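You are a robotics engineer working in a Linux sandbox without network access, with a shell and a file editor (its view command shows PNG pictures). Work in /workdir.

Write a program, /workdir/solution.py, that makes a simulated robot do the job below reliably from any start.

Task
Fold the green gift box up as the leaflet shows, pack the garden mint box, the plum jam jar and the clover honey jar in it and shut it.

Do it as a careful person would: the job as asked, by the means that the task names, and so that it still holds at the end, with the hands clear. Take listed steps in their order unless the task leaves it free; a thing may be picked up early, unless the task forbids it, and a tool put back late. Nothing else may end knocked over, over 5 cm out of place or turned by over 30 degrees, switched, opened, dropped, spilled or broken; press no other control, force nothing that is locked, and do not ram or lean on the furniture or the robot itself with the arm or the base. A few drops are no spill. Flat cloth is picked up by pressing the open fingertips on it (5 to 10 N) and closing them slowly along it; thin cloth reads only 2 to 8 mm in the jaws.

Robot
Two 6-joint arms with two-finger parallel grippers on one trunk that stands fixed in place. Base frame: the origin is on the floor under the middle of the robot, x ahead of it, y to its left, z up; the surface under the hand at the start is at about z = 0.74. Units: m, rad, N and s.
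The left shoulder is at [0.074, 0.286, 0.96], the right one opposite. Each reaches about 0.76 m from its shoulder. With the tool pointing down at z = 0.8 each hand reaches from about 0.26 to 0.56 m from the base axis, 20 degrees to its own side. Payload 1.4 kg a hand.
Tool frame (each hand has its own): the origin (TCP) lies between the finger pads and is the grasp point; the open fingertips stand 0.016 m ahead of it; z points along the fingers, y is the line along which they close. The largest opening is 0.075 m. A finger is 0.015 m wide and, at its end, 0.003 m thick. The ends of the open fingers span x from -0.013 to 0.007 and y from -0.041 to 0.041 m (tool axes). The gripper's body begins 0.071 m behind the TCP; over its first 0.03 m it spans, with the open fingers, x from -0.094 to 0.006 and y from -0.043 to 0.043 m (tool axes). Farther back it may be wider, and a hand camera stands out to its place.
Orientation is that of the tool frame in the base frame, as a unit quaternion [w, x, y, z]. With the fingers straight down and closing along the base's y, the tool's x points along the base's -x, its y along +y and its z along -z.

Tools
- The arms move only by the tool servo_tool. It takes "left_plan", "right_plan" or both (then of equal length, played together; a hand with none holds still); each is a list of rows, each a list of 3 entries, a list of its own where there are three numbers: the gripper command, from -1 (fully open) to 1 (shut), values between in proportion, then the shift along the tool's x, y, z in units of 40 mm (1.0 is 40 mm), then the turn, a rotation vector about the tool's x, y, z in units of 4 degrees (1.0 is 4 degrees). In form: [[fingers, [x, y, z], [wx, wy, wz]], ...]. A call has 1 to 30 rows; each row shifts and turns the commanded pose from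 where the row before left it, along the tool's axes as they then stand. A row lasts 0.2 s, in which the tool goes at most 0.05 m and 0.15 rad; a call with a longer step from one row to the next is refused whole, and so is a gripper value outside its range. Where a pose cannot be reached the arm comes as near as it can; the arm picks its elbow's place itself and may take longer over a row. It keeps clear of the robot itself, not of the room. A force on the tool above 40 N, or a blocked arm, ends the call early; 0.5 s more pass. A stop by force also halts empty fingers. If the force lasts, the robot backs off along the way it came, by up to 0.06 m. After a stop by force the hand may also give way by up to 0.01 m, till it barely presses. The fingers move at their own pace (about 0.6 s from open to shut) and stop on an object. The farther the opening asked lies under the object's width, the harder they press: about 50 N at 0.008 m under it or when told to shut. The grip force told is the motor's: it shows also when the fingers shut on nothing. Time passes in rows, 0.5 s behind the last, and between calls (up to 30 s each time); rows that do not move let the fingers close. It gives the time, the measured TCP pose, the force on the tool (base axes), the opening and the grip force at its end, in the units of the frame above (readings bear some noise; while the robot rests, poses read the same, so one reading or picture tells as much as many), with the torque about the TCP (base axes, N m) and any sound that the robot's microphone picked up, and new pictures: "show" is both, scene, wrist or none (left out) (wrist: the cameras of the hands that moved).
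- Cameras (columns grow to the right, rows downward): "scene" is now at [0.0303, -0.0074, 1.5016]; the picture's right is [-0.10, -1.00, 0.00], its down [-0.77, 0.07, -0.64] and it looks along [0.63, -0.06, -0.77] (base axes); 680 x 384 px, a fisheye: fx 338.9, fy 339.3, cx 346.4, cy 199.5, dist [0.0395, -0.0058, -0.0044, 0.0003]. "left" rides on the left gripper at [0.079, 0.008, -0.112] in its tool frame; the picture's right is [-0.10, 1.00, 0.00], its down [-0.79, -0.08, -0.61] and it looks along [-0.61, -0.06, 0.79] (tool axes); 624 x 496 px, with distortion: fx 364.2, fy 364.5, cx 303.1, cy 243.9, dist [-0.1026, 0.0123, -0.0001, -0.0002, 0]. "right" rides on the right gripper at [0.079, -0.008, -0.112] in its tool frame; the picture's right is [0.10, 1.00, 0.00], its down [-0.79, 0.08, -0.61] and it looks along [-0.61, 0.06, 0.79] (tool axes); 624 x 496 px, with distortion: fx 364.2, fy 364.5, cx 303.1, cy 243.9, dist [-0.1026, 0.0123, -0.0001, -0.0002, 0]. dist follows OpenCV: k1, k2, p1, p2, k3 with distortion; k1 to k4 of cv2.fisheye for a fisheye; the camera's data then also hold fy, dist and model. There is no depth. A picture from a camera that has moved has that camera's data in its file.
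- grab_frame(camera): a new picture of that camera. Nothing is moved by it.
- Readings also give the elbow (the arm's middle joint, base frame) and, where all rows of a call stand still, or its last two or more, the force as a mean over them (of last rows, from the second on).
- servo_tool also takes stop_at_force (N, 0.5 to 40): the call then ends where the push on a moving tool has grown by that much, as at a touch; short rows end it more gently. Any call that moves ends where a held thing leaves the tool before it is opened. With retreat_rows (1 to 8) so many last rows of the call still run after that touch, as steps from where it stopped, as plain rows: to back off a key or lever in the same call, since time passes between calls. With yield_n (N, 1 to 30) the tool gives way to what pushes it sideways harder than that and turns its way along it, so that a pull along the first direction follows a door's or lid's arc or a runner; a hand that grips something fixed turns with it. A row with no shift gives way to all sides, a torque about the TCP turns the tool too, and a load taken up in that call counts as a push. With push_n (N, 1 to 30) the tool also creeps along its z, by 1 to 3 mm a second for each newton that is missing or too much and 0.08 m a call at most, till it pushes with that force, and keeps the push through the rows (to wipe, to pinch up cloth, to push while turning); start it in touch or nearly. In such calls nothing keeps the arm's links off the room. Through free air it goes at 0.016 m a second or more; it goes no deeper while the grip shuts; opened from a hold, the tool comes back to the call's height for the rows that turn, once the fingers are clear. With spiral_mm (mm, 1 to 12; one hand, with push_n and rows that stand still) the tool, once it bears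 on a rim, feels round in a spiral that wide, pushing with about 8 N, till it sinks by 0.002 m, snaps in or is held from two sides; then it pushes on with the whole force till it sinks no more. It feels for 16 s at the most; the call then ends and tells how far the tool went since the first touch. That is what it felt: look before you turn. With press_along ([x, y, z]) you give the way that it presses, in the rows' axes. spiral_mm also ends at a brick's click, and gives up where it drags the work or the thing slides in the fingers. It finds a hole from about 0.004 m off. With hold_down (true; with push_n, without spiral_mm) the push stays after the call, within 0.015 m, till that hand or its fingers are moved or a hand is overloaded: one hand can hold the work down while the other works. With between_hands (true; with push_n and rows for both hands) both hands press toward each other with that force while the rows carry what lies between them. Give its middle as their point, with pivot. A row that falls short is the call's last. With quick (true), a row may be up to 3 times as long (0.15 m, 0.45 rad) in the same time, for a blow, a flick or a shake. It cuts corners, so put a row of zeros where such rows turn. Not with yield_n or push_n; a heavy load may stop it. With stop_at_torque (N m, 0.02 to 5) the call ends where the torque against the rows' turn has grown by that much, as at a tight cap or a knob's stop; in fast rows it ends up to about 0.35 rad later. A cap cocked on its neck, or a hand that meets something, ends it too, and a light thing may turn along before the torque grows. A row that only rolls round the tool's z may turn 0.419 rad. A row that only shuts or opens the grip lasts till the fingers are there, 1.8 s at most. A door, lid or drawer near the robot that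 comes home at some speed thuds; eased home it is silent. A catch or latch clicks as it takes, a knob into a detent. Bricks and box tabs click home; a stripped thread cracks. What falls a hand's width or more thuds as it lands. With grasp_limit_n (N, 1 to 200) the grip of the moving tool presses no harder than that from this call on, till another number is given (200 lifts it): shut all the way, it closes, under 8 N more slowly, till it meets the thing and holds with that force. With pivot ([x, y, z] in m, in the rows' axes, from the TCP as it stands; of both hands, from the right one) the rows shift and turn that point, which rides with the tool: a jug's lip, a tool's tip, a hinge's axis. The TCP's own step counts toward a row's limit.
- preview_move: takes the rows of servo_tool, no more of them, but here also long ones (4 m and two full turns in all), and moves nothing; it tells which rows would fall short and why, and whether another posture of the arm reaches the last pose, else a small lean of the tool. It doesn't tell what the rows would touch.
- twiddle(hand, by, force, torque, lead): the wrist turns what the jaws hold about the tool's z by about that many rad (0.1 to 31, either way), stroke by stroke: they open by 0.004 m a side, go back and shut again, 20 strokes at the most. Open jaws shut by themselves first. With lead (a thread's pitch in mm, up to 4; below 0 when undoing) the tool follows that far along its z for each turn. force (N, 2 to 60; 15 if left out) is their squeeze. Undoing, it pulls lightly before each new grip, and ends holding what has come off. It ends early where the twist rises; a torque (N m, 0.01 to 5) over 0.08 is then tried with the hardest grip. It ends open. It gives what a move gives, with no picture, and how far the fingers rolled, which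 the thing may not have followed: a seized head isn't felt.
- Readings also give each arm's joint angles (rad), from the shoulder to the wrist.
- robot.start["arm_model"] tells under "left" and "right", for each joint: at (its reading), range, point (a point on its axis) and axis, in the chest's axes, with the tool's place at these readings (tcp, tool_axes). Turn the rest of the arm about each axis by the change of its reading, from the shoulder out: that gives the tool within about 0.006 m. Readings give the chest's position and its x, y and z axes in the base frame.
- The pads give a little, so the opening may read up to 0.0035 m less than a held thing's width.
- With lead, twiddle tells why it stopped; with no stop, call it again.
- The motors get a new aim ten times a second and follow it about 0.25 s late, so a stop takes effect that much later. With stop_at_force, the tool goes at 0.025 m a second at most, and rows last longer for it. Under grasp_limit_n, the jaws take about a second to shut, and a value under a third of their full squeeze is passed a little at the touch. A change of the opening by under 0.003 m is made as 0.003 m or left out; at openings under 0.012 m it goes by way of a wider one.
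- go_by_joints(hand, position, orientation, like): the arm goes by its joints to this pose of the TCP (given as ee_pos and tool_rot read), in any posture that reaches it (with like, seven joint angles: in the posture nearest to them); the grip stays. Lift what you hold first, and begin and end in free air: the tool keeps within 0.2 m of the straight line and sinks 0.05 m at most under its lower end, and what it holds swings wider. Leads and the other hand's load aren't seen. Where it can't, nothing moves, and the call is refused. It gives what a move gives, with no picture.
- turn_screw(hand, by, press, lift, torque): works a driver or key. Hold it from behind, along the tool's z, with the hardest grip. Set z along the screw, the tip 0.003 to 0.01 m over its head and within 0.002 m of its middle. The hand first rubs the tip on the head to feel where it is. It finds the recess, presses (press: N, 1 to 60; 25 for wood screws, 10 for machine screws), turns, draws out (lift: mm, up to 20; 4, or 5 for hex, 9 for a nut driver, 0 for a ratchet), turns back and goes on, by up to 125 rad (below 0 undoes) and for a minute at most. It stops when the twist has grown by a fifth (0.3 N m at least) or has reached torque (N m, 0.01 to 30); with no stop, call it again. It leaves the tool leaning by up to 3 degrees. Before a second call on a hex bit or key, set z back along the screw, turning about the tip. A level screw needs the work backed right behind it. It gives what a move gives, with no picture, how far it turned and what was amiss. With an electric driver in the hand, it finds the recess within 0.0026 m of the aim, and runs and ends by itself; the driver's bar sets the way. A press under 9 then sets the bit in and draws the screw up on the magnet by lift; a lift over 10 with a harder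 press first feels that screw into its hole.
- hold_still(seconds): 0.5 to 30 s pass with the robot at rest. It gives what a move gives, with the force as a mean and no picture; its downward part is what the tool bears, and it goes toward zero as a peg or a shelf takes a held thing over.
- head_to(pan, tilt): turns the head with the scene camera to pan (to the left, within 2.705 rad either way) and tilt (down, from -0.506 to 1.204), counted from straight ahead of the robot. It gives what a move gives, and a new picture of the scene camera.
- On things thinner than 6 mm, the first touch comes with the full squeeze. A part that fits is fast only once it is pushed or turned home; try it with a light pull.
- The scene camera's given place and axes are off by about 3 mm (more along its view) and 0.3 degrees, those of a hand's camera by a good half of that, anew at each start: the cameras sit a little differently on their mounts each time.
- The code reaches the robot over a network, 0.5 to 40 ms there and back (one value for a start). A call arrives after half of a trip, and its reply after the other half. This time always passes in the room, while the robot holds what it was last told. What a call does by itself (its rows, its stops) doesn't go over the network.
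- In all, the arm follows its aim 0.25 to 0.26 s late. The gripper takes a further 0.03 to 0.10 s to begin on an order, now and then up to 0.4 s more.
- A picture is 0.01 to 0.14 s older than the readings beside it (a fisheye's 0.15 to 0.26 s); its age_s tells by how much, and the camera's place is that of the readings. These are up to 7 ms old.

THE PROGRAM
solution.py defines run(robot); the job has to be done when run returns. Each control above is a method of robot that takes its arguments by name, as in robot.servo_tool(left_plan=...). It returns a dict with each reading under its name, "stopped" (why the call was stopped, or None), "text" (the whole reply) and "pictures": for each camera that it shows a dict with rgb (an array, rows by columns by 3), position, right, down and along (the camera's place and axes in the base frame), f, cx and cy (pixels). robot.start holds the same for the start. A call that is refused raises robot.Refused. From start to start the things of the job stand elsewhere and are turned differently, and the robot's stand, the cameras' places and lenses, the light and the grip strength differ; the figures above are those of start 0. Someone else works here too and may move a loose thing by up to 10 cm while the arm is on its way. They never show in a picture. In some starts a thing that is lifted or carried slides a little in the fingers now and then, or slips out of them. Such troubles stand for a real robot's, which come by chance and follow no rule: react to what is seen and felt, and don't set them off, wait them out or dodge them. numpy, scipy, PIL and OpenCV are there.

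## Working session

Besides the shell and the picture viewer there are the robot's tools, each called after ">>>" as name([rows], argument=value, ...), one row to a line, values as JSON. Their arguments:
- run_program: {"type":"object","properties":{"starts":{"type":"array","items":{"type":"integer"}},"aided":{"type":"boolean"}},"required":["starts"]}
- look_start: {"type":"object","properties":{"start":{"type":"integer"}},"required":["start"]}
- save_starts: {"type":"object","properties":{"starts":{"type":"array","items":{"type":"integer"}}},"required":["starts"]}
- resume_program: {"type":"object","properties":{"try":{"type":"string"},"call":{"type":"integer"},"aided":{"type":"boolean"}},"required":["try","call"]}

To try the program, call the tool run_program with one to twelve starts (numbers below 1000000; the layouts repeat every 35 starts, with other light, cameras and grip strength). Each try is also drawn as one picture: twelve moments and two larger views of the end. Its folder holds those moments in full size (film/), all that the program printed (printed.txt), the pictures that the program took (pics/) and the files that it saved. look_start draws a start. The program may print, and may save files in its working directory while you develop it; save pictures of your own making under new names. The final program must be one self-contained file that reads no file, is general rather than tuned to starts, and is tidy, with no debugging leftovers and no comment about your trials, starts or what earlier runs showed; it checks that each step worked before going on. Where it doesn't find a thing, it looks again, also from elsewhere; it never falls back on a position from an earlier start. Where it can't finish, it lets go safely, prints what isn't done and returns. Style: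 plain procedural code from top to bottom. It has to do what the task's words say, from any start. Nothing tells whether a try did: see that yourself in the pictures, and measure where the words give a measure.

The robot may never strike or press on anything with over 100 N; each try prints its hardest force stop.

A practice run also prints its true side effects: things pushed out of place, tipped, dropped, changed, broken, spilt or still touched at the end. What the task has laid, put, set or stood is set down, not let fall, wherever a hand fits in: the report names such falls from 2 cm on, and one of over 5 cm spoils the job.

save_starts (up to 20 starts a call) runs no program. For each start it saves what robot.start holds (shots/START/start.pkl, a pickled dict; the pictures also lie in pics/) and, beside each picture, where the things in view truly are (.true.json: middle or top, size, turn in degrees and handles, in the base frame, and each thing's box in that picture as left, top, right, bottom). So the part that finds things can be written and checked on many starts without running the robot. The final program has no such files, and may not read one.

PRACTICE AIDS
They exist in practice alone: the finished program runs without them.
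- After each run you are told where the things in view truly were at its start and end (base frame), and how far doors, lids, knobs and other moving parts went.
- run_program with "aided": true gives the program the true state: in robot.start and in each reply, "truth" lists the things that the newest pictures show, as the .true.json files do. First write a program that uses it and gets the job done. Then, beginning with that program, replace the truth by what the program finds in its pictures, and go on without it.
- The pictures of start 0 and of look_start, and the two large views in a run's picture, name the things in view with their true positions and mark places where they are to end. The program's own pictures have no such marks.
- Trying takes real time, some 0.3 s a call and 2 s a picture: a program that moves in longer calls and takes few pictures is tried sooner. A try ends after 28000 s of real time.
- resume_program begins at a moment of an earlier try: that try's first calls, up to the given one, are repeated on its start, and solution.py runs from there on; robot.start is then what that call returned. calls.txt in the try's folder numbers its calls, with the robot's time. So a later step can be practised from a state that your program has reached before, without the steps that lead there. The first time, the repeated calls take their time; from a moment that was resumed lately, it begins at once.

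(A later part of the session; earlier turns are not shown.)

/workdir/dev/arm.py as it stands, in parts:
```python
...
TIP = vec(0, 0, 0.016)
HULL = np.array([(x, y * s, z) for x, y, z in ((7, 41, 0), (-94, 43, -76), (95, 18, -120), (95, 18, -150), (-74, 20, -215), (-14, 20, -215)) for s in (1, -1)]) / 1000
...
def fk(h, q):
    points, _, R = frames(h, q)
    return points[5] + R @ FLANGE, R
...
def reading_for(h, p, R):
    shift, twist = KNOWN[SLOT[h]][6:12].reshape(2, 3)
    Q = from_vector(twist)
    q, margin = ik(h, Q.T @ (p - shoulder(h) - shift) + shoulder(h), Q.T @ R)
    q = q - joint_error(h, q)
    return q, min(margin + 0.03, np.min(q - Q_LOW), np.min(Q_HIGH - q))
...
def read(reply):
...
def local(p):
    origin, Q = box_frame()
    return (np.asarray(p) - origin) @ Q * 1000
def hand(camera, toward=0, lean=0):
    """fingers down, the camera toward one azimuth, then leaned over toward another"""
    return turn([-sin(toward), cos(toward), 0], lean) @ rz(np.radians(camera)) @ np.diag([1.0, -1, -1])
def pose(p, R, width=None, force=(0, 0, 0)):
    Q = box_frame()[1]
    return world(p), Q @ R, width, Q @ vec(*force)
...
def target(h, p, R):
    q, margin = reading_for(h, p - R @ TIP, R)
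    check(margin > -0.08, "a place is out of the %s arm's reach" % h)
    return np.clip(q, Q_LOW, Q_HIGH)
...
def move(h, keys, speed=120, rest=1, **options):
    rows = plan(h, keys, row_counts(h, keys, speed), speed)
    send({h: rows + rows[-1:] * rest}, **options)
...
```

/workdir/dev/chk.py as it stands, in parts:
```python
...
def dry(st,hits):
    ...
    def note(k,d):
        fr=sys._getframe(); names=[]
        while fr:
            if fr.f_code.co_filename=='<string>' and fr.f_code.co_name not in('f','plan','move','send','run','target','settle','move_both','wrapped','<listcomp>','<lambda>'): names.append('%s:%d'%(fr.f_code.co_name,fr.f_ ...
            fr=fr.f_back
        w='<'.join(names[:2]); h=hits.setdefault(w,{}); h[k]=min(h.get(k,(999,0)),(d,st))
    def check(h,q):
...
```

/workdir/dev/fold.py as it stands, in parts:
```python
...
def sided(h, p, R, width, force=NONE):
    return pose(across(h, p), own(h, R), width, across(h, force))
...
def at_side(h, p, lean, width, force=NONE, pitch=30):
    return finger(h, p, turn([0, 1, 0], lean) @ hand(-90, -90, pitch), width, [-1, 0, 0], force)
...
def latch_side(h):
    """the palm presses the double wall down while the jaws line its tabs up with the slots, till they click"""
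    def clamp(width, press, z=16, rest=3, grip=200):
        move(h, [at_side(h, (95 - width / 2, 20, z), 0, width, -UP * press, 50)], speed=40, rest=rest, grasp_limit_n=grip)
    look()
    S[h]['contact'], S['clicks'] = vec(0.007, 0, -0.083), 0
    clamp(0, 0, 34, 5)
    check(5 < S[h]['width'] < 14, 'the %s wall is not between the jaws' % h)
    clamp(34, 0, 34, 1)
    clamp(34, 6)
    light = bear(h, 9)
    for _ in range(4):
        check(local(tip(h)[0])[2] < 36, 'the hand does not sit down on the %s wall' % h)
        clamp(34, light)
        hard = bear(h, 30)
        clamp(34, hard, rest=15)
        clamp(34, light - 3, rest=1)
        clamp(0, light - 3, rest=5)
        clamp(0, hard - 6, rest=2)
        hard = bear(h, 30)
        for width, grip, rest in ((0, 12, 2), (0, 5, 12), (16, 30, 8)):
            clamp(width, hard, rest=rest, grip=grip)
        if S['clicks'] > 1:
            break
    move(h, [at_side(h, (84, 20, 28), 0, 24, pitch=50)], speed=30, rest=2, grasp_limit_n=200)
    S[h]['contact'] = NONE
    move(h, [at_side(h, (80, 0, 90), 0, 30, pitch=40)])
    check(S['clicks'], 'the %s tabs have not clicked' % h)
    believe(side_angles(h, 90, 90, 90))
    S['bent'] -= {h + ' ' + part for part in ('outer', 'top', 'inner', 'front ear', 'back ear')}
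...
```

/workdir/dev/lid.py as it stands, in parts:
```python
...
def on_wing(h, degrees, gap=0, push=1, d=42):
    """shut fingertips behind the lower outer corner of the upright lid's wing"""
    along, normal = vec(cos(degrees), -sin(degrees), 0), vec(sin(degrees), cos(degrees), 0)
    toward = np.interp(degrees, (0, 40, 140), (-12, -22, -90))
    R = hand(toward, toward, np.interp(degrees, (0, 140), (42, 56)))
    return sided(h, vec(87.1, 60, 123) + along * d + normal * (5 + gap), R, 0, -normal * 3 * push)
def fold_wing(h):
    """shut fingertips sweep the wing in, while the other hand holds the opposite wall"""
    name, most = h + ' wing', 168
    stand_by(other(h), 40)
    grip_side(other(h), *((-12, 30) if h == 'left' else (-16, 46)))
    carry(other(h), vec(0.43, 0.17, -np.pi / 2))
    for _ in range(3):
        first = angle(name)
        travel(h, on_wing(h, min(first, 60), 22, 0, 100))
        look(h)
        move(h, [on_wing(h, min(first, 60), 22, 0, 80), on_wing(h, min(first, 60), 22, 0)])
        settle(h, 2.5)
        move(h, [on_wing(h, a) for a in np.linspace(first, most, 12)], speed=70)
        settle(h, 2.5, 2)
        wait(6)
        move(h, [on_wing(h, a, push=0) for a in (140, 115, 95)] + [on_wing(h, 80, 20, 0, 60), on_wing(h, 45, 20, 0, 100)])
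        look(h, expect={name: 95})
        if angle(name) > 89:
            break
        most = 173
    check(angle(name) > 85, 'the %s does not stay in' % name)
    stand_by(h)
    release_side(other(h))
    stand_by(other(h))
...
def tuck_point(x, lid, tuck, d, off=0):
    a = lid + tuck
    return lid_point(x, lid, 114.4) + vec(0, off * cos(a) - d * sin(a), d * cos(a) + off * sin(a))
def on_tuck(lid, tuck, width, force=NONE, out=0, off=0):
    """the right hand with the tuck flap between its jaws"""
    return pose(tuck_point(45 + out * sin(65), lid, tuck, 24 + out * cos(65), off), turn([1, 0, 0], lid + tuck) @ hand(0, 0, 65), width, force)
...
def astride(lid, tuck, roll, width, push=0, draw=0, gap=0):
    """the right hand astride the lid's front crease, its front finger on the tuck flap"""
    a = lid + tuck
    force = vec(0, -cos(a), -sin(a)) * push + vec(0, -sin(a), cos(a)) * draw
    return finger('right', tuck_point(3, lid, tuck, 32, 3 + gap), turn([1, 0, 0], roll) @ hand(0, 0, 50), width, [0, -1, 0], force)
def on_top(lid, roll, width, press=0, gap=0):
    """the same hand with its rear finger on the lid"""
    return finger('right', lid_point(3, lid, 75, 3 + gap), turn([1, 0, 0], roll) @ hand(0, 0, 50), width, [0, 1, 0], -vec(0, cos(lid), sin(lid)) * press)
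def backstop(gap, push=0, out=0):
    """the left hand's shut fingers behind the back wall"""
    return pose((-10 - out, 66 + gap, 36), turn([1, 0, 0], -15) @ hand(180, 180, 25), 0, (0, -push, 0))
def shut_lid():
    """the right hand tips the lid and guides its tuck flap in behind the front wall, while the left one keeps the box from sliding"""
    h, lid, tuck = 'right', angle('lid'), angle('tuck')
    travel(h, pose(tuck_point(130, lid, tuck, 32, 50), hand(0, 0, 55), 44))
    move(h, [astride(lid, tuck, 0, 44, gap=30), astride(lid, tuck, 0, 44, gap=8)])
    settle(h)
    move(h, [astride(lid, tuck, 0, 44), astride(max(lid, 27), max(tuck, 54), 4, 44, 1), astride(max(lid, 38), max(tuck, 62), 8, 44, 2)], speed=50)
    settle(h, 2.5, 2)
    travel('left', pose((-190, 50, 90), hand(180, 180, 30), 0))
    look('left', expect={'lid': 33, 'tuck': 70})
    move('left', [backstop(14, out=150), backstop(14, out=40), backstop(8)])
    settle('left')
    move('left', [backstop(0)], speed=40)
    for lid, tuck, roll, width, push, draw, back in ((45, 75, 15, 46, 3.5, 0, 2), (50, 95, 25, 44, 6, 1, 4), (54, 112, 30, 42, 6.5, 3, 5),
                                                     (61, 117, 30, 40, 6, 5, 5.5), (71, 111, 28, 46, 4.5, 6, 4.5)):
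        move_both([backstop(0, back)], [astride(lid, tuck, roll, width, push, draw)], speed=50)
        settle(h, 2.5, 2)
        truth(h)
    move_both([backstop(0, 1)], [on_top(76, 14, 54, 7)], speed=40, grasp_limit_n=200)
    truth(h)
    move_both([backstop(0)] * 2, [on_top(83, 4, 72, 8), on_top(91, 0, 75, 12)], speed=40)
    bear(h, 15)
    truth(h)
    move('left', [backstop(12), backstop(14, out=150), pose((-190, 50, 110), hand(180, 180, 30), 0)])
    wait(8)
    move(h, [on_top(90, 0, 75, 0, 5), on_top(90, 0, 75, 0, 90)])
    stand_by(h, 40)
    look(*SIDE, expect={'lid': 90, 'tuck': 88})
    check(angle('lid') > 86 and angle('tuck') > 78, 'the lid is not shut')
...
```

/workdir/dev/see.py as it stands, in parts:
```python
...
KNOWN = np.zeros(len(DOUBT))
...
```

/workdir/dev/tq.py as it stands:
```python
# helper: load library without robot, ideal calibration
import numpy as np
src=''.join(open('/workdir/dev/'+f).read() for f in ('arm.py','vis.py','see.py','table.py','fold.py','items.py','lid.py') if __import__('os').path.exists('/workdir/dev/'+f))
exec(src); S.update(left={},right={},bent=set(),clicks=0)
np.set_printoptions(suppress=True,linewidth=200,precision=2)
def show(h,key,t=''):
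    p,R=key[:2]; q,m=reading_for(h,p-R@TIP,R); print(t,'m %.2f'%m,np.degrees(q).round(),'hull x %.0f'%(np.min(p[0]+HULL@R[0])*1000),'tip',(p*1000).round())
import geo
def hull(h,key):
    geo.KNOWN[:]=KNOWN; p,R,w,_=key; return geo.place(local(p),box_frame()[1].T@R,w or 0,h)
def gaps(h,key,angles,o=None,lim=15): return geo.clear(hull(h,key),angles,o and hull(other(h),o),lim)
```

```bash
cd /workdir/dev; grep -vE '^   m ' out.txt | tail -22 | cut -c1-150; cat > t9.py <<'E'
exec(open('/workdir/dev/tq.py').read())
for x in (.43,.42,.41,.40,.39):
  KNOWN[:3]=x,.17,-np.pi/2; print(x)
  for t,k in (('app',astride(14,49,0,44,gap=30)),('app8',astride(14,49,0,44,gap=8)),('pre',pose(tuck_point(130,14,49,32,50),hand(0,0,55),44)),('tuck',on_tuck(0,0,50)),('tuckout',on_tuck(0,0,50,out=90)),('t90',on_tuck(-2,90,0)),('t36',on_tuck(36,44,0)),('a54',astride(54,112,30,42)),('a71',astride(71,111,28,46)),('top',on_top(91,0,75)),('w168',on_wing('right',168))):
    p,R=k[:2]; print('  %s %.2f/%.0f'%(t,reading_for('right',p-R@TIP,R)[1],np.min(p[0]+HULL@R[0])*1000),end='')
  for t,k in (('Lw0',on_wing('left',0,22)),('Lw168',on_wing('left',168)),('back',backstop(0))):
    p,R=k[:2]; print('  %s %.2f/%.0f'%(t,reading_for('left',p-R@TIP,R)[1],np.min(p[0]+HULL@R[0])*1000),end='')
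  print()
E
python3 t9.py
```

```text
! #437 fold_tuck:3 heard: click, click
! #438 fold_tuck:5 heard: click, click
! #439 fold_tuck:7 heard: click, click
! #440 fold_tuck:9 heard: click, click
! #441 fold_tuck:10 heard: click, click
! #442 clear_of_trunk:6 heard: click, click
! #443 fold_tuck:11 heard: click, click
! #444 fold_tuck:13 heard: click, click
! #445 fold_tuck:14 heard: click, click
! #446 clear_of_trunk:6 heard: click, click
! #447 fold_tuck:15 heard: click, click
! #448 shut_lid:3 heard: click, click
Traceback (most recent call last):
  File "<string>", line 1425, in run
  File "<string>", line 1335, in close_lid
  File "<string>", line 1308, in shut_lid
  File "<string>", line 1390, in wrapped
  File "<string>", line 221, in move
  File "<string>", line 204, in plan
  File "<string>", line 127, in target
  File "<string>", line 105, in check
RuntimeError: a place is out of the right arm's reach
0.43
  app -0.20/428  app8 0.15/418  pre 0.73/414  tuck 0.67/447  tuckout 0.57/447  t90 0.25/311  t36 0.18/240  a54 1.28/288  a71 1.23/289  top 1.00/334  w168 0.78/299  Lw0 0.43/464  Lw168 0.62/299  back 0.23/456
0.42
  app -0.03/418  app8 0.32/408  pre 0.74/404  tuck 0.68/437  tuckout 0.57/437  t90 0.23/301  t36 0.16/230  a54 1.26/278  a71 1.22/279  top 1.01/324  w168 0.77/289  Lw0 0.45/454  Lw168 0.58/289  back 0.28/446
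0.41
  app 0.14/408  app8 0.48/398  pre 0.74/394  tuck 0.69/427  tuckout 0.58/427  t90 0.20/291  t36 0.14/220  a54 1.23/268  a71 1.20/269  top 1.03/314  w168 0.76/279  Lw0 0.47/444  Lw168 0.55/279  back 0.33/436
0.4
  app 0.30/398  app8 0.64/388  pre 0.75/384  tuck 0.70/417  tuckout 0.59/417  t90 0.18/281  t36 0.12/210  a54 1.20/258  a71 1.18/259  top 1.04/304  w168 0.75/269  Lw0 0.49/434  Lw168 0.51/269  back 0.37/426
0.39
  app 0.46/388  app8 0.79/378  pre 0.76/374  tuck 0.71/407  tuckout 0.59/407  t90 0.16/271  t36 0.11/200  a54 1.17/248  a71 1.15/249  top 1.05/294  w168 0.74/259  Lw0 0.48/424  Lw168 0.47/259  back 0.41/416
```

```bash
cd /workdir/dev; sed -i "s/vec(0.43, 0.17, -np.pi \/ 2)/vec(0.415, 0.17, -np.pi \/ 2)/; s/0, 44, gap=30)/0, 44, gap=22)/" lid.py; sed -i "s/w='<'.join(names\[:2\])/w='<'.join([n for n in names if not n.startswith(('travel','persist'))][:2])/" chk.py; ./mk tidy; python3 chk.py 5 f; tail -1 out.txt | cut -c1-200
```

```text
5 sim time, calls [685. 342.]
fold_back_ear:14<fold_back_ears:2 l.plate/table 8@5, l.plate/base 7@5
pinch:24<raise_front:2 l.motor/left back ear 4@5
pinch:25<raise_front:2 l.motor/left back ear 6@5
grip_wing:12<raise_back:6 l.plate/table 3@5
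roll_side:29<fold_side:1 l.plate/left wing 10@5
roll_side:32<fold_side:1 r.plate/right inner 10@5, l.plate/left inner 10@5
stand_by:1<fold_back_and_right:7 r.f+/tuck 0@5, r.plate/tuck 0@5
take_to_box:5<pack:5 r.f-/clove 5@5
fold_wing:12<fold_wings:2 hands 13@5
shut_lid:3<close_lid:2 r.f-/tuck 8@5, r.f+/right wing 6@5, r.f-/lid 6@5
shut_lid:6<close_lid:2 r.plate/tuck 6@5
shut_lid:12<close_lid:2 l.plate/lid 10@5
shut_lid:15<close_lid:2 l.plate/lid 10@5, r.plate/tuck 0@5, r.wrist/tuck 5@5
shut_lid:18<close_lid:2 l.plate/lid 10@5, r.plate/tuck 0@5, r.wrist/tuck 4@5, r.plate/lid 4@5
shut_lid:20<close_lid:2 l.plate/lid 10@5, r.plate/lid 0@5, r.plate/tuck 0@5, r.plate/right wing 6@5, r.wrist/tuck 0@5
bear:8<shut_lid:21 r.plate/lid 0@5, r.plate/tuck 0@5, r.plate/right wing 6@5, r.wrist/tuck 1@5
shut_lid:25<close_lid:2 r.plate/lid 0@5, r.plate/tuck 0@5, r.plate/right wing 6@5, r.wrist/tuck 0@5
stand_by:1<shut_lid:26 r.f-/lid 5@5, r.f-/tuck 6@5, r.f+/tuck 7@5
MARK tidy 4865 tray shift -0.05 to -0.28
5 tray shift 0.05 to -0.23
```

```bash
cd /workdir/dev; cat > t9.py <<'E'
exec(open('/workdir/dev/tq.py').read())
KNOWN[:3]=.375,.17,np.radians(-72.4); h='right'
ang={'front':90,'back':88,'lid':10,**{'right '+n:90 for n in('outer','top','inner','front ear','back ear')}}
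a=at_side(h,(80,0,90),0,30,pitch=40); b=sided(h,(215,15,135),hand(-25,-25,15),40)
qa,qb=(target(h,*k[:2]) for k in(a,b)); print(np.degrees(qa).round(),np.degrees(qb).round())
for t in np.linspace(0,1,6):
    p,R=fk(h,qa+(qb-qa)*t); print(local(p).round(),gaps(h,(p+R@TIP,R,40,0),ang,lim=40))
E
python3 t9.py; grep -B2 -A3 'fold_back_and_right:7' out.txt | cut -c1-150 | head
```

```text
[53. 36. 93. 16. 22. 28.] [ 34.  46.  60.  64. -11. -48.]
[ 95.  -5. 107.] f+/lid 22, f+/tuck 8, f+/right outer 34, f+/right top 29, f+/right inner 30, f+/right wing 28, f-/lid 35, f-/tuck 34, f-/right outer 30, f-/right top 29, f-/right inner 34, f-/right wing 31, plate/lid 35, plate/tuck 10, wrist/tuck 39
[121.   1. 110.] f+/lid 12, f+/tuck 0, f+/right outer 26, f+/right top 24, f+/right inner 27, f+/right wing 16, f-/lid 38, f-/tuck 38, f-/right wing 18, plate/lid 25, plate/tuck 0, plate/right wing 32, wrist/tuck 29
[147.   6. 117.] f+/lid 11, f+/tuck 0, f+/right wing 16, f-/right wing 14, plate/lid 24, plate/tuck 1, plate/right wing 30, wrist/tuck 31
[173.   9. 126.] f+/lid 23, f+/tuck 15, f+/right wing 26, f-/right wing 27, plate/lid 32, plate/tuck 11, plate/right wing 38
[197.  12. 138.] f+/tuck 35, f+/right wing 40, plate/tuck 32
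[219.  13. 150.] 
```

```bash
cd /workdir/dev; python3 - <<'E'
s=open('fold.py').read()
a="    move(h, [at_side(h, (80, 0, 90), 0, 30, pitch=40)])\n"
assert a in s
s=s.replace(a,"    move(h, [at_side(h, (80, 0, 90), 0, 30, pitch=40), at_side(h, (175, -12, 105), 0, 30, pitch=35)])\n")
open('fold.py','w').write(s)
E
./mk tidy; python3 chk.py all f 2>/dev/null | grep -v '^shut_lid:[12]' | cut -c1-260
```

```text
Still running in the background as job /tmp/bash_jobs.1000/c2e9ad34f430 (pid 13159).
```

>>> run_program(starts=[5,11,22,1], aided=true)

```text
start 5: the program ran to its end; ended at 543 s after 455 calls; force stops 3, the hardest at 48 N; side effects: gift box is still touched; gift box front is still touched; picture: runs/077_start5/film.png
truly, at the start (base frame, m): green gift box middle [0.359, 0.138, 0.741], turned -82.0 degrees; garden mint box middle [0.359, -0.195, 0.758], turned 62.0 degrees; green gift box inside top [0.363, 0.138, 0.743], turned -82.0 degrees; plum jam jar middle [0.505, -0.274, 0.764], turned 62.0 degrees; clover honey jar middle [0.432, -0.234, 0.764], turned 62.0 degrees; green gift box front wall middle [0.27, 0.125, 0.741], turned to 0.0 degrees (shut 90.0, open 0.0); green gift box right front ear middle [0.288, 0.005, 0.741], turned to -0.0 degrees (shut 90.0, open 0.0); green gift box right outer wall middle [0.378, 0.009, 0.741], turned to -0.0 degrees (shut 90.0, open 0.0); green gift box right wall top middle [0.383, -0.026, 0.741], turned to 0.0 degrees (shut 90.0, open 0.0); green gift box back wall middle [0.449, 0.151, 0.741], turned to -0.0 degrees (shut 90.0, open 0.0); preserves tray middle [0.43, -0.233, 0.745], turned 62.0 degrees; green gift box right back ear middle [0.465, 0.03, 0.741], turned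 to 0.0 degrees (shut 90.0, open 0.0); green gift box right inner wall middle [0.388, -0.06, 0.741], turned to 0.0 degrees (shut 90.0, open 0.0); green gift box left front ear middle [0.253, 0.245, 0.741], turned to -0.0 degrees (shut 90.0, open 0.0); green gift box left outer wall middle [0.34, 0.266, 0.741], turned to -0.0 degrees (shut 90.0, open 0.0); green gift box left back ear middle [0.43, 0.27, 0.741], turned to 0.0 degrees (shut 90.0, open 0.0)
truly, at the end (base frame, m): green gift box middle [0.358, 0.155, 0.741], turned -91.0 degrees; garden mint box middle [0.359, -0.203, 0.758], turned 60.0 degrees; green gift box inside top [0.362, 0.155, 0.743], turned -91.0 degrees; green gift box front wall middle [0.325, 0.156, 0.759], turned to 146.2 degrees (shut 90.0, open 0.0); green gift box right outer wall middle [0.357, 0.025, 0.742], turned to 0.1 degrees (shut 90.0, open 0.0); green gift box right back ear middle [0.446, 0.058, 0.768], turned to 86.9 degrees (shut 90.0, open 0.0); green gift box right front ear middle [0.316, 0.038, 0.768], turned to -26.7 degrees (shut 90.0, open 0.0); green gift box right wall top middle [0.356, -0.009, 0.742], turned to -0.9 degrees (shut 90.0, open 0.0); green gift box right inner wall middle [0.356, -0.042, 0.752], turned to 21.4 degrees (shut 90.0, open 0.0); green gift box back wall middle [0.449, 0.154, 0.742], turned to 0.0 degrees (shut 90.0, open 0.0); green gift box left front ear middle [0.319, 0.274, 0.768], turned to -26.7 degrees (shut 90.0, open 0.0); green gift box left outer wall middle [0.359, 0.285, 0.742], turned to 0.0 degrees (shut 90.0, open 0.0); green gift box right lid wing middle [0.537, 0.043, 0.742], turned to 0.1 degrees (shut 90.0, open 0.0); green gift box left back ear middle [0.448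, 0.251, 0.768], turned to 87.1 degrees (shut 90.0, open 0.0); green gift box lid middle [0.538, 0.153, 0.742], turned to -0.0 degrees (shut 90.0, open 0.0); green gift box left inner wall middle [0.36, 0.351, 0.755], turned to 26.1 degrees (shut 90.0, open 0.0)
truly, parts that move: green gift box front wall turns from 90 (shut) to 0 (open) degrees: 0 at the start, 0 to 146.2 on the way, 146.2 at the end; green gift box right front ear turns from 90 (shut) to 0 (open) degrees: -0 at the start, -26.7 to 0.3 on the way, -26.7 at the end; green gift box right outer wall turns from 90 (shut) to 0 (open) degrees: -0 at the start, -0 to 0.3 on the way, 0.1 at the end; green gift box right wall top turns from 90 (shut) to 0 (open) degrees: 0 at the start, -1.1 to 0.2 on the way, -0.9 at the end; green gift box back wall turns from 90 (shut) to 0 (open) degrees: -0 at the start, -0.4 to -0 on the way, 0 at the end; green gift box right back ear turns from 90 (shut) to 0 (open) degrees: 0 at the start, 0 to 149.8 on the way, 86.9 at the end; green gift box right inner wall turns from 90 (shut) to 0 (open) degrees: 0 at the start, 0 to 58.4 on the way, 21.4 at the end; green gift box left front ear turns from 90 (shut) to 0 (open) degrees: -0 at the start, -26.7 to -0 on the way, -26.7 at the end
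was cut short')
    ~~~~~^^^^^^^^^^^^^^^^^^^^^^^^^^^^^^^^^^^^^^^^^^^^^^^^^^^^^^^^^^^^^^^^^^
  File "solution.py", line 105, in check
    raise RuntimeError(trouble)
RuntimeError: a move was cut short

start 11: the program ran to its end; ended at 1128 s after 926 calls; force stops 0; side effects: none; picture: runs/077_start11/film.png
truly, at the start (base frame, m): green gift box middle [0.469, 0.144, 0.741], turned -67.0 degrees; garden mint box middle [0.528, -0.181, 0.758], turned 72.0 degrees; green gift box inside top [0.472, 0.146, 0.743], turned -67.0 degrees; plum jam jar middle [0.686, -0.233, 0.764], turned 72.0 degrees; clover honey jar middle [0.607, -0.207, 0.764], turned 72.0 degrees; green gift box front wall middle [0.385, 0.11, 0.741], turned to 0.0 degrees (shut 90.0, open 0.0); green gift box left front ear middle [0.34, 0.222, 0.741], turned to -0.0 degrees (shut 90.0, open 0.0); green gift box right front ear middle [0.433, -0.002, 0.741], turned to -0.0 degrees (shut 90.0, open 0.0); green gift box left outer wall middle [0.419, 0.264, 0.741], turned to -0.0 degrees (shut 90.0, open 0.0); green gift box left wall top middle [0.405, 0.297, 0.741], turned to 0.0 degrees (shut 90.0, open 0.0); green gift box right outer wall middle [0.519, 0.024, 0.741], turned to -0.0 degrees (shut 90.0, open 0.0); green gift box left inner wall middle [0.392, 0.328, 0.741], turned to 0.0 degrees (shut 90.0, open 0.0); green gift box back wall middle [0.552, 0.179, 0.741], turned to -0.0 degrees (shut 90.0, open 0.0); green gift box right wall top middle [0.532, -0.008, 0.741], turned to 0.0 degrees (shut 90.0, open 0.0); green gift box left back ear middle [0.504, 0.291, 0.741], turned to 0.0 degrees (shut 90.0, open 0.0); green gift box right inner wall middle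 [0.545, -0.039, 0.741], turned to 0.0 degrees (shut 90.0, open 0.0)
truly, at the end (base frame, m): green gift box middle [0.409, 0.169, 0.741], turned -93.0 degrees; green gift box left wall top middle [0.414, 0.265, 0.805], turned to 88.4 degrees (shut 90.0, open 0.0); green gift box left outer wall middle [0.414, 0.268, 0.773], turned to 89.6 degrees (shut 90.0, open 0.0); green gift box lid middle [0.409, 0.169, 0.802], turned to 91.3 degrees (shut 90.0, open 0.0); green gift box front wall middle [0.35, 0.172, 0.773], turned to 89.3 degrees (shut 90.0, open 0.0); green gift box back wall middle [0.467, 0.167, 0.773], turned to 91.1 degrees (shut 90.0, open 0.0); green gift box right wall top middle [0.405, 0.074, 0.805], turned to 86.4 degrees (shut 90.0, open 0.0); preserves tray middle [0.609, -0.208, 0.745], turned 72.0 degrees; green gift box right inner wall middle [0.405, 0.078, 0.774], turned to 92.9 degrees (shut 90.0, open 0.0)
truly, parts that move: green gift box front wall turns from 90 (shut) to 0 (open) degrees: 0 at the start, 0 to 152.7 on the way, 89.3 at the end; green gift box left front ear turns from 90 (shut) to 0 (open) degrees: -0 at the start, -46 to 151.6 on the way, 89.5 at the end; green gift box right front ear turns from 90 (shut) to 0 (open) degrees: -0 at the start, -51.1 to 155.6 on the way, 89.5 at the end; green gift box left outer wall turns from 90 (shut) to 0 (open) degrees: -0 at the start, -0 to 90.5 on the way, 89.6 at the end; green gift box left wall top turns from 90 (shut) to 0 (open) degrees: 0 at the start, -0.2 to 90.3 on the way, 88.4 at the end; green gift box right outer wall turns from 90 (shut) to 0 (open) degrees: -0 at the start, -0.1 to 90.5 on the way, 89.6 at the end; green gift box left inner wall turns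 from 90 (shut) to 0 (open) degrees: 0 at the start, 0 to 139.2 on the way, 90.9 at the end; green gift box back wall turns from 90 (shut) to 0 (open) degrees: -0 at the start, -0.2 to 91.2 on the way, 91.1 at the end

start 22: the program ran to its end; ended at 479 s after 388 calls; force stops 3, the hardest at 51 N; side effects: gift tray was pushed out of place; gift box front is still touched; picture: runs/077_start22/film.png
truly, at the start (base frame, m): green gift box middle [0.391, 0.318, 0.741], turned -124.0 degrees; garden mint box middle [0.277, -0.127, 0.758], turned 128.0 degrees; green gift box inside top [0.394, 0.316, 0.743], turned -124.0 degrees; plum jam jar middle [0.409, -0.026, 0.764], turned 128.0 degrees; clover honey jar middle [0.343, -0.076, 0.764], turned 128.0 degrees; preserves tray middle [0.341, -0.078, 0.745], turned 128.0 degrees; green gift box front wall middle [0.316, 0.368, 0.741], turned to 0.0 degrees (shut 90.0, open 0.0); green gift box right front ear middle [0.249, 0.268, 0.741], turned to -0.0 degrees (shut 90.0, open 0.0); green gift box right outer wall middle [0.318, 0.21, 0.741], turned to -0.0 degrees (shut 90.0, open 0.0); green gift box right inner wall middle [0.279, 0.153, 0.741], turned to 0.0 degrees (shut 90.0, open 0.0); green gift box right wall top middle [0.298, 0.181, 0.741], turned to 0.0 degrees (shut 90.0, open 0.0); green gift box back wall middle [0.466, 0.267, 0.741], turned to -0.0 degrees (shut 90.0, open 0.0); green gift box right back ear middle [0.397, 0.167, 0.741], turned to 0.0 degrees (shut 90.0, open 0.0); green gift box left front ear middle [0.385, 0.468, 0.741], turned to -0.0 degrees (shut 90.0, open 0.0); green gift box left outer wall middle [0.464, 0.425, 0.741], turned to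 -0.0 degrees (shut 90.0, open 0.0); green gift box right lid wing middle [0.478, 0.125, 0.741], turned to 0.0 degrees (shut 90.0, open 0.0)
truly, at the end (base frame, m): green gift box middle [0.373, 0.163, 0.742], turned -89.0 degrees; garden mint box middle [0.283, -0.35, 0.758], turned 128.0 degrees; green gift box inside top [0.377, 0.163, 0.743], turned -89.0 degrees; plum jam jar middle [0.414, -0.248, 0.764], turned 128.0 degrees; clover honey jar middle [0.348, -0.299, 0.764], turned 128.0 degrees; green gift box front wall middle [0.283, 0.162, 0.741], turned to 0.0 degrees (shut 90.0, open 0.0); green gift box left front ear middle [0.283, 0.283, 0.742], turned to 0.0 degrees (shut 90.0, open 0.0); green gift box left outer wall middle [0.372, 0.293, 0.742], turned to 0.0 degrees (shut 90.0, open 0.0); green gift box right inner wall middle [0.376, -0.033, 0.755], turned to 26.3 degrees (shut 90.0, open 0.0); green gift box right wall top middle [0.376, -0.002, 0.742], turned to -0.1 degrees (shut 90.0, open 0.0); green gift box right front ear middle [0.286, 0.041, 0.742], turned to 0.1 degrees (shut 90.0, open 0.0); green gift box right outer wall middle [0.375, 0.033, 0.742], turned to 0.0 degrees (shut 90.0, open 0.0); green gift box right back ear middle [0.464, 0.068, 0.768], turned to 87.0 degrees (shut 90.0, open 0.0); green gift box left back ear middle [0.461, 0.261, 0.768], turned to 87.0 degrees (shut 90.0, open 0.0); green gift box back wall middle [0.464, 0.164, 0.742], turned to -0.0 degrees (shut 90.0, open 0.0); green gift box right lid wing middle [0.555, 0.055, 0.742], turned to 0.3 degrees (shut 90.0, open 0.0)
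truly, parts that move: green gift box front wall turns from 90 (shut) to 0 (open) degrees: 0 at the start, 0 to 0.1 on the way, 0 at the end; green gift box right front ear turns from 90 (shut) to 0 (open) degrees: -0 at the start, -0 to 0.1 on the way, 0.1 at the end; green gift box right outer wall turns from 90 (shut) to 0 (open) degrees: -0 at the start, -0.1 to 0.2 on the way, 0 at the end; green gift box right inner wall turns from 90 (shut) to 0 (open) degrees: 0 at the start, 0 to 58.8 on the way, 26.3 at the end; green gift box right wall top turns from 90 (shut) to 0 (open) degrees: 0 at the start, -0.6 to 0.2 on the way, -0.1 at the end; green gift box back wall turns from 90 (shut) to 0 (open) degrees: -0 at the start, -0.2 to -0 on the way, -0 at the end; green gift box right back ear turns from 90 (shut) to 0 (open) degrees: 0 at the start, 0 to 148.9 on the way, 87 at the end; green gift box left front ear turns from 90 (shut) to 0 (open) degrees: -0 at the start, -0 to -0 on the way, 0 at the end
was cut short')
    ~~~~~^^^^^^^^^^^^^^^^^^^^^^^^^^^^^^^^^^^^^^^^^^^^^^^^^^^^^^^^^^^^^^^^^^
  File "solution.py", line 105, in check
    raise RuntimeError(trouble)
RuntimeError: a move was cut short

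start 1: the program ran to its end; ended at 279 s after 290 calls; force stops 0; side effects: none; picture: runs/077_start1/film.png
truly, at the start (base frame, m): green gift box middle [0.317, 0.13, 0.741], turned -52.0 degrees; garden mint box middle [0.27, -0.373, 0.758], turned 156.0 degrees; green gift box inside top [0.32, 0.132, 0.743], turned -52.0 degrees; plum jam jar middle [0.336, -0.221, 0.764], turned 156.0 degrees; clover honey jar middle [0.303, -0.297, 0.764], turned 156.0 degrees; preserves tray middle [0.302, -0.298, 0.745], turned 156.0 degrees; green gift box front wall middle [0.246, 0.074, 0.741], turned to 0.0 degrees (shut 90.0, open 0.0); green gift box right front ear middle [0.321, -0.021, 0.741], turned to -0.0 degrees (shut 90.0, open 0.0); green gift box right outer wall middle [0.397, 0.028, 0.741], turned to -0.0 degrees (shut 90.0, open 0.0); green gift box right wall top middle [0.419, 0.0, 0.741], turned to 0.0 degrees (shut 90.0, open 0.0); green gift box left front ear middle [0.172, 0.17, 0.741], turned to -0.0 degrees (shut 90.0, open 0.0); green gift box right inner wall middle [0.44, -0.027, 0.741], turned to 0.0 degrees (shut 90.0, open 0.0); green gift box back wall middle [0.388, 0.186, 0.741], turned to -0.0 degrees (shut 90.0, open 0.0); green gift box right back ear middle [0.462, 0.09, 0.741], turned to 0.0 degrees (shut 90.0, open 0.0); green gift box left outer wall middle [0.236, 0.232, 0.741], turned to -0.0 degrees (shut 90.0, open 0.0); green gift box left wall top middle [0.215, 0.259, 0.741], turned to -0.0 degrees (shut 90.0, open 0.0)
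truly, at the end (base frame, m): green gift box middle [0.3, 0.182, 0.742], turned -69.0 degrees; garden mint box middle [0.27, -0.373, 0.758], turned 156.0 degrees; green gift box inside top [0.304, 0.183, 0.743], turned -69.0 degrees; plum jam jar middle [0.336, -0.221, 0.764], turned 156.0 degrees; clover honey jar middle [0.303, -0.297, 0.764], turned 156.0 degrees; green gift box left back ear middle [0.34, 0.327, 0.742], turned to 0.0 degrees (shut 90.0, open 0.0); green gift box left inner wall middle [0.229, 0.368, 0.742], turned to -0.0 degrees (shut 90.0, open 0.0); green gift box left lid wing middle [0.429, 0.349, 0.742], turned to 0.0 degrees (shut 90.0, open 0.0); preserves tray middle [0.302, -0.298, 0.745], turned 156.0 degrees; green gift box left wall top middle [0.241, 0.336, 0.742], turned to 0.0 degrees (shut 90.0, open 0.0); green gift box left outer wall middle [0.254, 0.303, 0.742], turned to 0.0 degrees (shut 90.0, open 0.0); green gift box back wall middle [0.385, 0.214, 0.742], turned to -0.0 degrees (shut 90.0, open 0.0); green gift box lid middle [0.468, 0.246, 0.741], turned to 0.0 degrees (shut 90.0, open 0.0); green gift box left front ear middle [0.174, 0.263, 0.742], turned to 0.0 degrees (shut 90.0, open 0.0); green gift box tuck flap middle [0.548, 0.277, 0.742], turned to 0.0 degrees (shut 90.0, open 0.0); green gift box front wall middle [0.216, 0.149, 0.742], turned to 0.0 degrees (shut 90.0, open 0.0)
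truly, parts that move: green gift box front wall turns from 90 (shut) to 0 (open) degrees: 0 at the start, 0 to 0 on the way, 0 at the end; green gift box right front ear turns from 90 (shut) to 0 (open) degrees: -0 at the start, -0 to -0 on the way, 0 at the end; green gift box right outer wall turns from 90 (shut) to 0 (open) degrees: -0 at the start, -0 to -0 on the way, -0 at the end; green gift box right wall top turns from 90 (shut) to 0 (open) degrees: 0 at the start, 0 to 0.2 on the way, 0.2 at the end; green gift box left front ear turns from 90 (shut) to 0 (open) degrees: -0 at the start, -0 to -0 on the way, 0 at the end; green gift box right inner wall turns from 90 (shut) to 0 (open) degrees: 0 at the start, 0 to 0 on the way, -0 at the end; green gift box back wall turns from 90 (shut) to 0 (open) degrees: -0 at the start, -0 to -0 on the way, -0 at the end; green gift box right back ear turns from 90 (shut) to 0 (open) degrees: 0 at the start, 0 to 0 on the way, 0 at the end
~~~^^^^^^^^^^^^^^^^
  File "solution.py", line 716, in drag_blank
    raise RuntimeError('the blank cannot be brought to a working place')
RuntimeError: the blank cannot be brought to a working place
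```

```bash
cd /workdir/dev; cat /tmp/bash_jobs.1000/c2e9ad34f430/stdout | cut -c1-200 | tail -30; ./pr 077_start5 | grep -A30 'MARK ears' | cut -c1-150| grep -v File; ./pr 077_start22 | grep -A30 'MARK ears' | cut -c1-150 | grep -v File; ./pr 077_start1 | tail -24 | head -20| cut -c1-110
```

```text
fold_back_ear:14<fold_back_ears:2 l.plate/table 8@0, l.plate/base 7@0
pinch:24<raise_front:2 l.motor/left back ear 4@4, l.q4 1@6
pinch:25<raise_front:2 l.motor/left back ear 4@4, l.q4 1@28
grip_wing:12<raise_back:6 l.plate/table 3@0
roll_side:29<fold_side:1 l.plate/left wing 10@6
roll_side:32<fold_side:1 r.plate/right inner 10@0, l.plate/left inner 10@0
take_to_box:5<pack:5 r.f+/clove 3@4, r.q3 3@1, r.wrist/BODY 171@1, r.cam/BODY 115@1, r.f-/clove 2@2
take_to_box:8<pack:5 r.f+/clove 5@10, r.q3 3@1, r.wrist/BODY 171@1, r.cam/BODY 115@1, r.f-/clove 5@13
fold_wing:12<fold_wings:2 hands 13@0
shut_lid:3<close_lid:2 r.f-/tuck 8@0, r.f+/right wing 6@0, r.f-/lid 6@0
shut_lid:6<close_lid:2 r.plate/tuck 6@0
bear:8<shut_lid:21 r.plate/lid 0@0, r.plate/tuck 0@0, r.plate/right wing 6@0, r.wrist/tuck 1@0
stand_by:1<shut_lid:26 r.f-/lid 5@0, r.f-/tuck 6@0, r.f+/tuck 7@0
raise_front:14<fold_front:1 hands 19@9
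look_closely:4<seek:9 r.cam/BODY 137@1, r.cam/right wing 6@17, r.q4 0@24, r.far 29@24
take_to_box:3<pack:5 r.cam/BODY 115@1, r.wrist/BODY 171@1, r.cam/right wing 0@17
take_to_box:14<pack:5 r.wrist/BODY 171@1, r.cam/BODY 115@1
take_to_box:16<pack:5 r.wrist/BODY 178@1, r.cam/BODY 122@1
park:1<lay_out:2 r.cam/BODY 169@24, l.cam/BODY 183@17
MARK ears 304
L #308 pinch:13 367 154 -86 err -3 3 1 216/0,105/0 F -0(-0) | rbe=87 ri=21 lbe=87 li=26 lw=20
L #323 pinch:13 359 155 -86 err -3 3 0 222/4,106/0 F 3(3) | F=3 rbe=87 ri=21 lbe=87 li=26 lw=20
! #331 pinch:21 STOP stopped in row 2 (left hand): the force on the tool passed its limit at 44 N (the readings are from after the 
Trying again, as a move was cut short
L #357 persist:14 364 155 -87 err -3 4 0 248/1,165/3,187/13 F 4(3) | F=3 rbe=87 ri=21 lbe=87 li=26 lw=20
L #361 pinch:13 364 154 -87 err -3 3 0 209/0,101/1 F 3(4) | F=4 rbe=87 ri=21 lbe=87 li=26 lw=20
L #379 pinch:13 358 154 -87 err -3 3 -0 201/0,108/0 F 23(24) | F=24 rbe=87 ri=21 lbe=87 li=26 lw=20
! #388 pinch:21 STOP stopped in row 1 (left hand): the force on the tool passed its limit at 48 N (the readings are from after the 
Trying again, as a move was cut short
L #408 persist:14 353 155 -87 err -3 4 0 252/1,159/9,172/17 F 23(24) | F=24 rbe=87 ri=21 lbe=87 li=26 lw=20
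L #412 pinch:13 353 154 -87 err -3 3 0 215/1,108/0 F 23(24) | F=24 rbe=87 ri=21 lbe=87 li=26 lw=20
L #431 pinch:13 348 154 -87 err -3 3 0 190/0,105/0 F 37(38) | F=38 rbe=87 ri=21 lbe=87 li=26 lw=20
L #436 hold_base:3 347 157 -87 err -4 6 0 190/0,152/12 | F=38 rbe=87 ri=21 lbe=87 li=26 lw=20
L #447 raise_front:9 348 154 -87 err -3 2 0 123/0,81/0 | F=38 rbe=87 ri=21 lbe=87 li=26 lw=20
! #455 raise_front:14 STOP stopped in row 7 (left hand): the force on the tool passed its limit at 45 N (the readings are from after the 
Traceback (most recent call last):
RuntimeError: a move was cut short
MARK ears 314
L #317 pinch:13 380 167 -90 err 2 3 0 194/0,104/0 F -1(0) | ri=27 rbe=87 li=26 lbe=87 lw=24
! #326 pinch:24 STOP stopped in row 5 (left hand): the force on the tool passed its limit at 40 N (the readings are from after the 
Trying again, as a move was cut short
L #348 persist:14 376 168 -89 err 2 4 -0 239/0,161/4,179/5 F -0(0) | ri=26 rbe=87 li=26 lbe=87 lw=24
L #351 pinch:13 375 167 -89 err 1 3 -0 204/0,107/0 F -0(0) | ri=26 rbe=87 li=26 lbe=87 lw=24
! #358 pinch:21 STOP stopped in row 2 (left hand): the force on the tool passed its limit at 51 N (the readings are from after the 
Trying again, as a move was cut short
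L #376 persist:14 375 168 -89 err 2 5 -0 240/0,162/6,175/3 F -0(0) | ri=26 rbe=87 li=26 lbe=87 lw=24
L #379 pinch:13 375 167 -89 err 2 4 -0 196/0,101/0 F -0(0) | ri=26 rbe=87 li=26 lbe=87 lw=24
! #388 pinch:21 STOP stopped in row 1 (left hand): the force on the tool passed its limit at 40 N (the readings are from after the 
Traceback (most recent call last):
RuntimeError: a move was cut short
L #771 carry:3 411 168 -90 err 1 0 -1 199/1 | F=89 lfe=90 rfe=90 lo=90 lt=90 ro=90 li=90 B=89 rt=88 lbe=90 ri=
L #774 fold_wing:9 410 168 -89 err -0 -0 0 196/3,86/25 | F=89 lfe=90 rfe=90 lo=90 lt=90 ro=90 li=90 B=89 rt=88
L #783 fold_wing:16 410 167 -89 err -0 -1 0 185/4,89/25 lw 99(97) | F=89 lfe=90 rfe=90 lo=90 lt=90 ro=90 li=90
L #796 grip_side:2 412 169 -90 err 2 1 -1 225/5,56/43 | F=89 lfe=90 rfe=90 lo=90 lt=90 ro=90 li=90 B=89 rt=86 
L #809 carry:3 412 171 -90 err 2 2 0 213/9 | F=89 lfe=90 rfe=90 lo=90 lt=90 ro=90 li=91 B=89 rt=86 lbe=90 ri=9
L #812 fold_wing:9 411 171 -89 err 1 2 1 216/6,90/24 | F=89 lfe=90 rfe=90 lo=90 lt=90 ro=90 li=91 B=89 rt=86 l
L #819 fold_wing:16 407 170 -92 err 0 3 -1 231/6,124/22 rw 99(102) | F=89 lfe=90 rfe=90 lo=90 lt=90 ro=90 li=9
MARK wings 828
L #832 fold_tuck:4 408 170 -92 err 1 3 -1 246/5,27/23 | F=89 lfe=90 rfe=90 lo=90 lt=88 ro=90 li=91 B=89 rt=86 
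L #852 fold_tuck:16 407 172 -93 err 1 3 -0 271/5,66/36 lid 16(16) tuck 47(49) | F=89 lfe=90 rfe=90 lo=90 lt=88
L #864 shut_lid:9 407 171 -93 err 1 2 0 205/10,4/19 lid 28(32) tuck 81(70) | F=89 lfe=90 rfe=90 lo=90 lt=88 ro
 T #871 shut_lid:17 ([0.406, 0.169, 0.741], -93.0, 0) F=89 lfe=90 rfe=90 lo=90 lt=88 ro=90 li=91 B=91 rt=86 lb
 T #876 shut_lid:17 ([0.406, 0.169, 0.741], -93.0, 0) F=89 lfe=90 rfe=90 lo=90 lt=88 ro=90 li=91 B=91 rt=86 lb
 T #881 shut_lid:17 ([0.406, 0.169, 0.741], -93.0, 0) F=89 lfe=90 rfe=90 lo=90 lt=88 ro=90 li=91 B=91 rt=86 lb
 T #886 shut_lid:17 ([0.407, 0.169, 0.741], -93.0, 0) F=89 lfe=90 rfe=90 lo=90 lt=88 ro=90 li=91 B=91 rt=86 lb
 T #891 shut_lid:17 ([0.409, 0.17, 0.741], -93.0, 0) F=90 lfe=90 rfe=90 lo=90 lt=88 ro=90 li=91 B=91 rt=86 lbe
 T #894 shut_lid:19 ([0.409, 0.169, 0.741], -93.0, 0) F=89 lfe=90 rfe=90 lo=90 lt=88 ro=90 li=91 B=91 rt=86 lb
 T #899 shut_lid:22 ([0.409, 0.169, 0.741], -93.0, 0) F=89 lfe=90 rfe=90 lo=90 lt=88 ro=90 li=91 B=91 rt=86 lb
L #906 shut_lid:27 410 172 -93 err 1 3 -0 269/4,32/26,158/5 lid 89(91) tuck 87(88) | F=89 lfe=90 rfe=90 lo=90 
MARK lid 906
```

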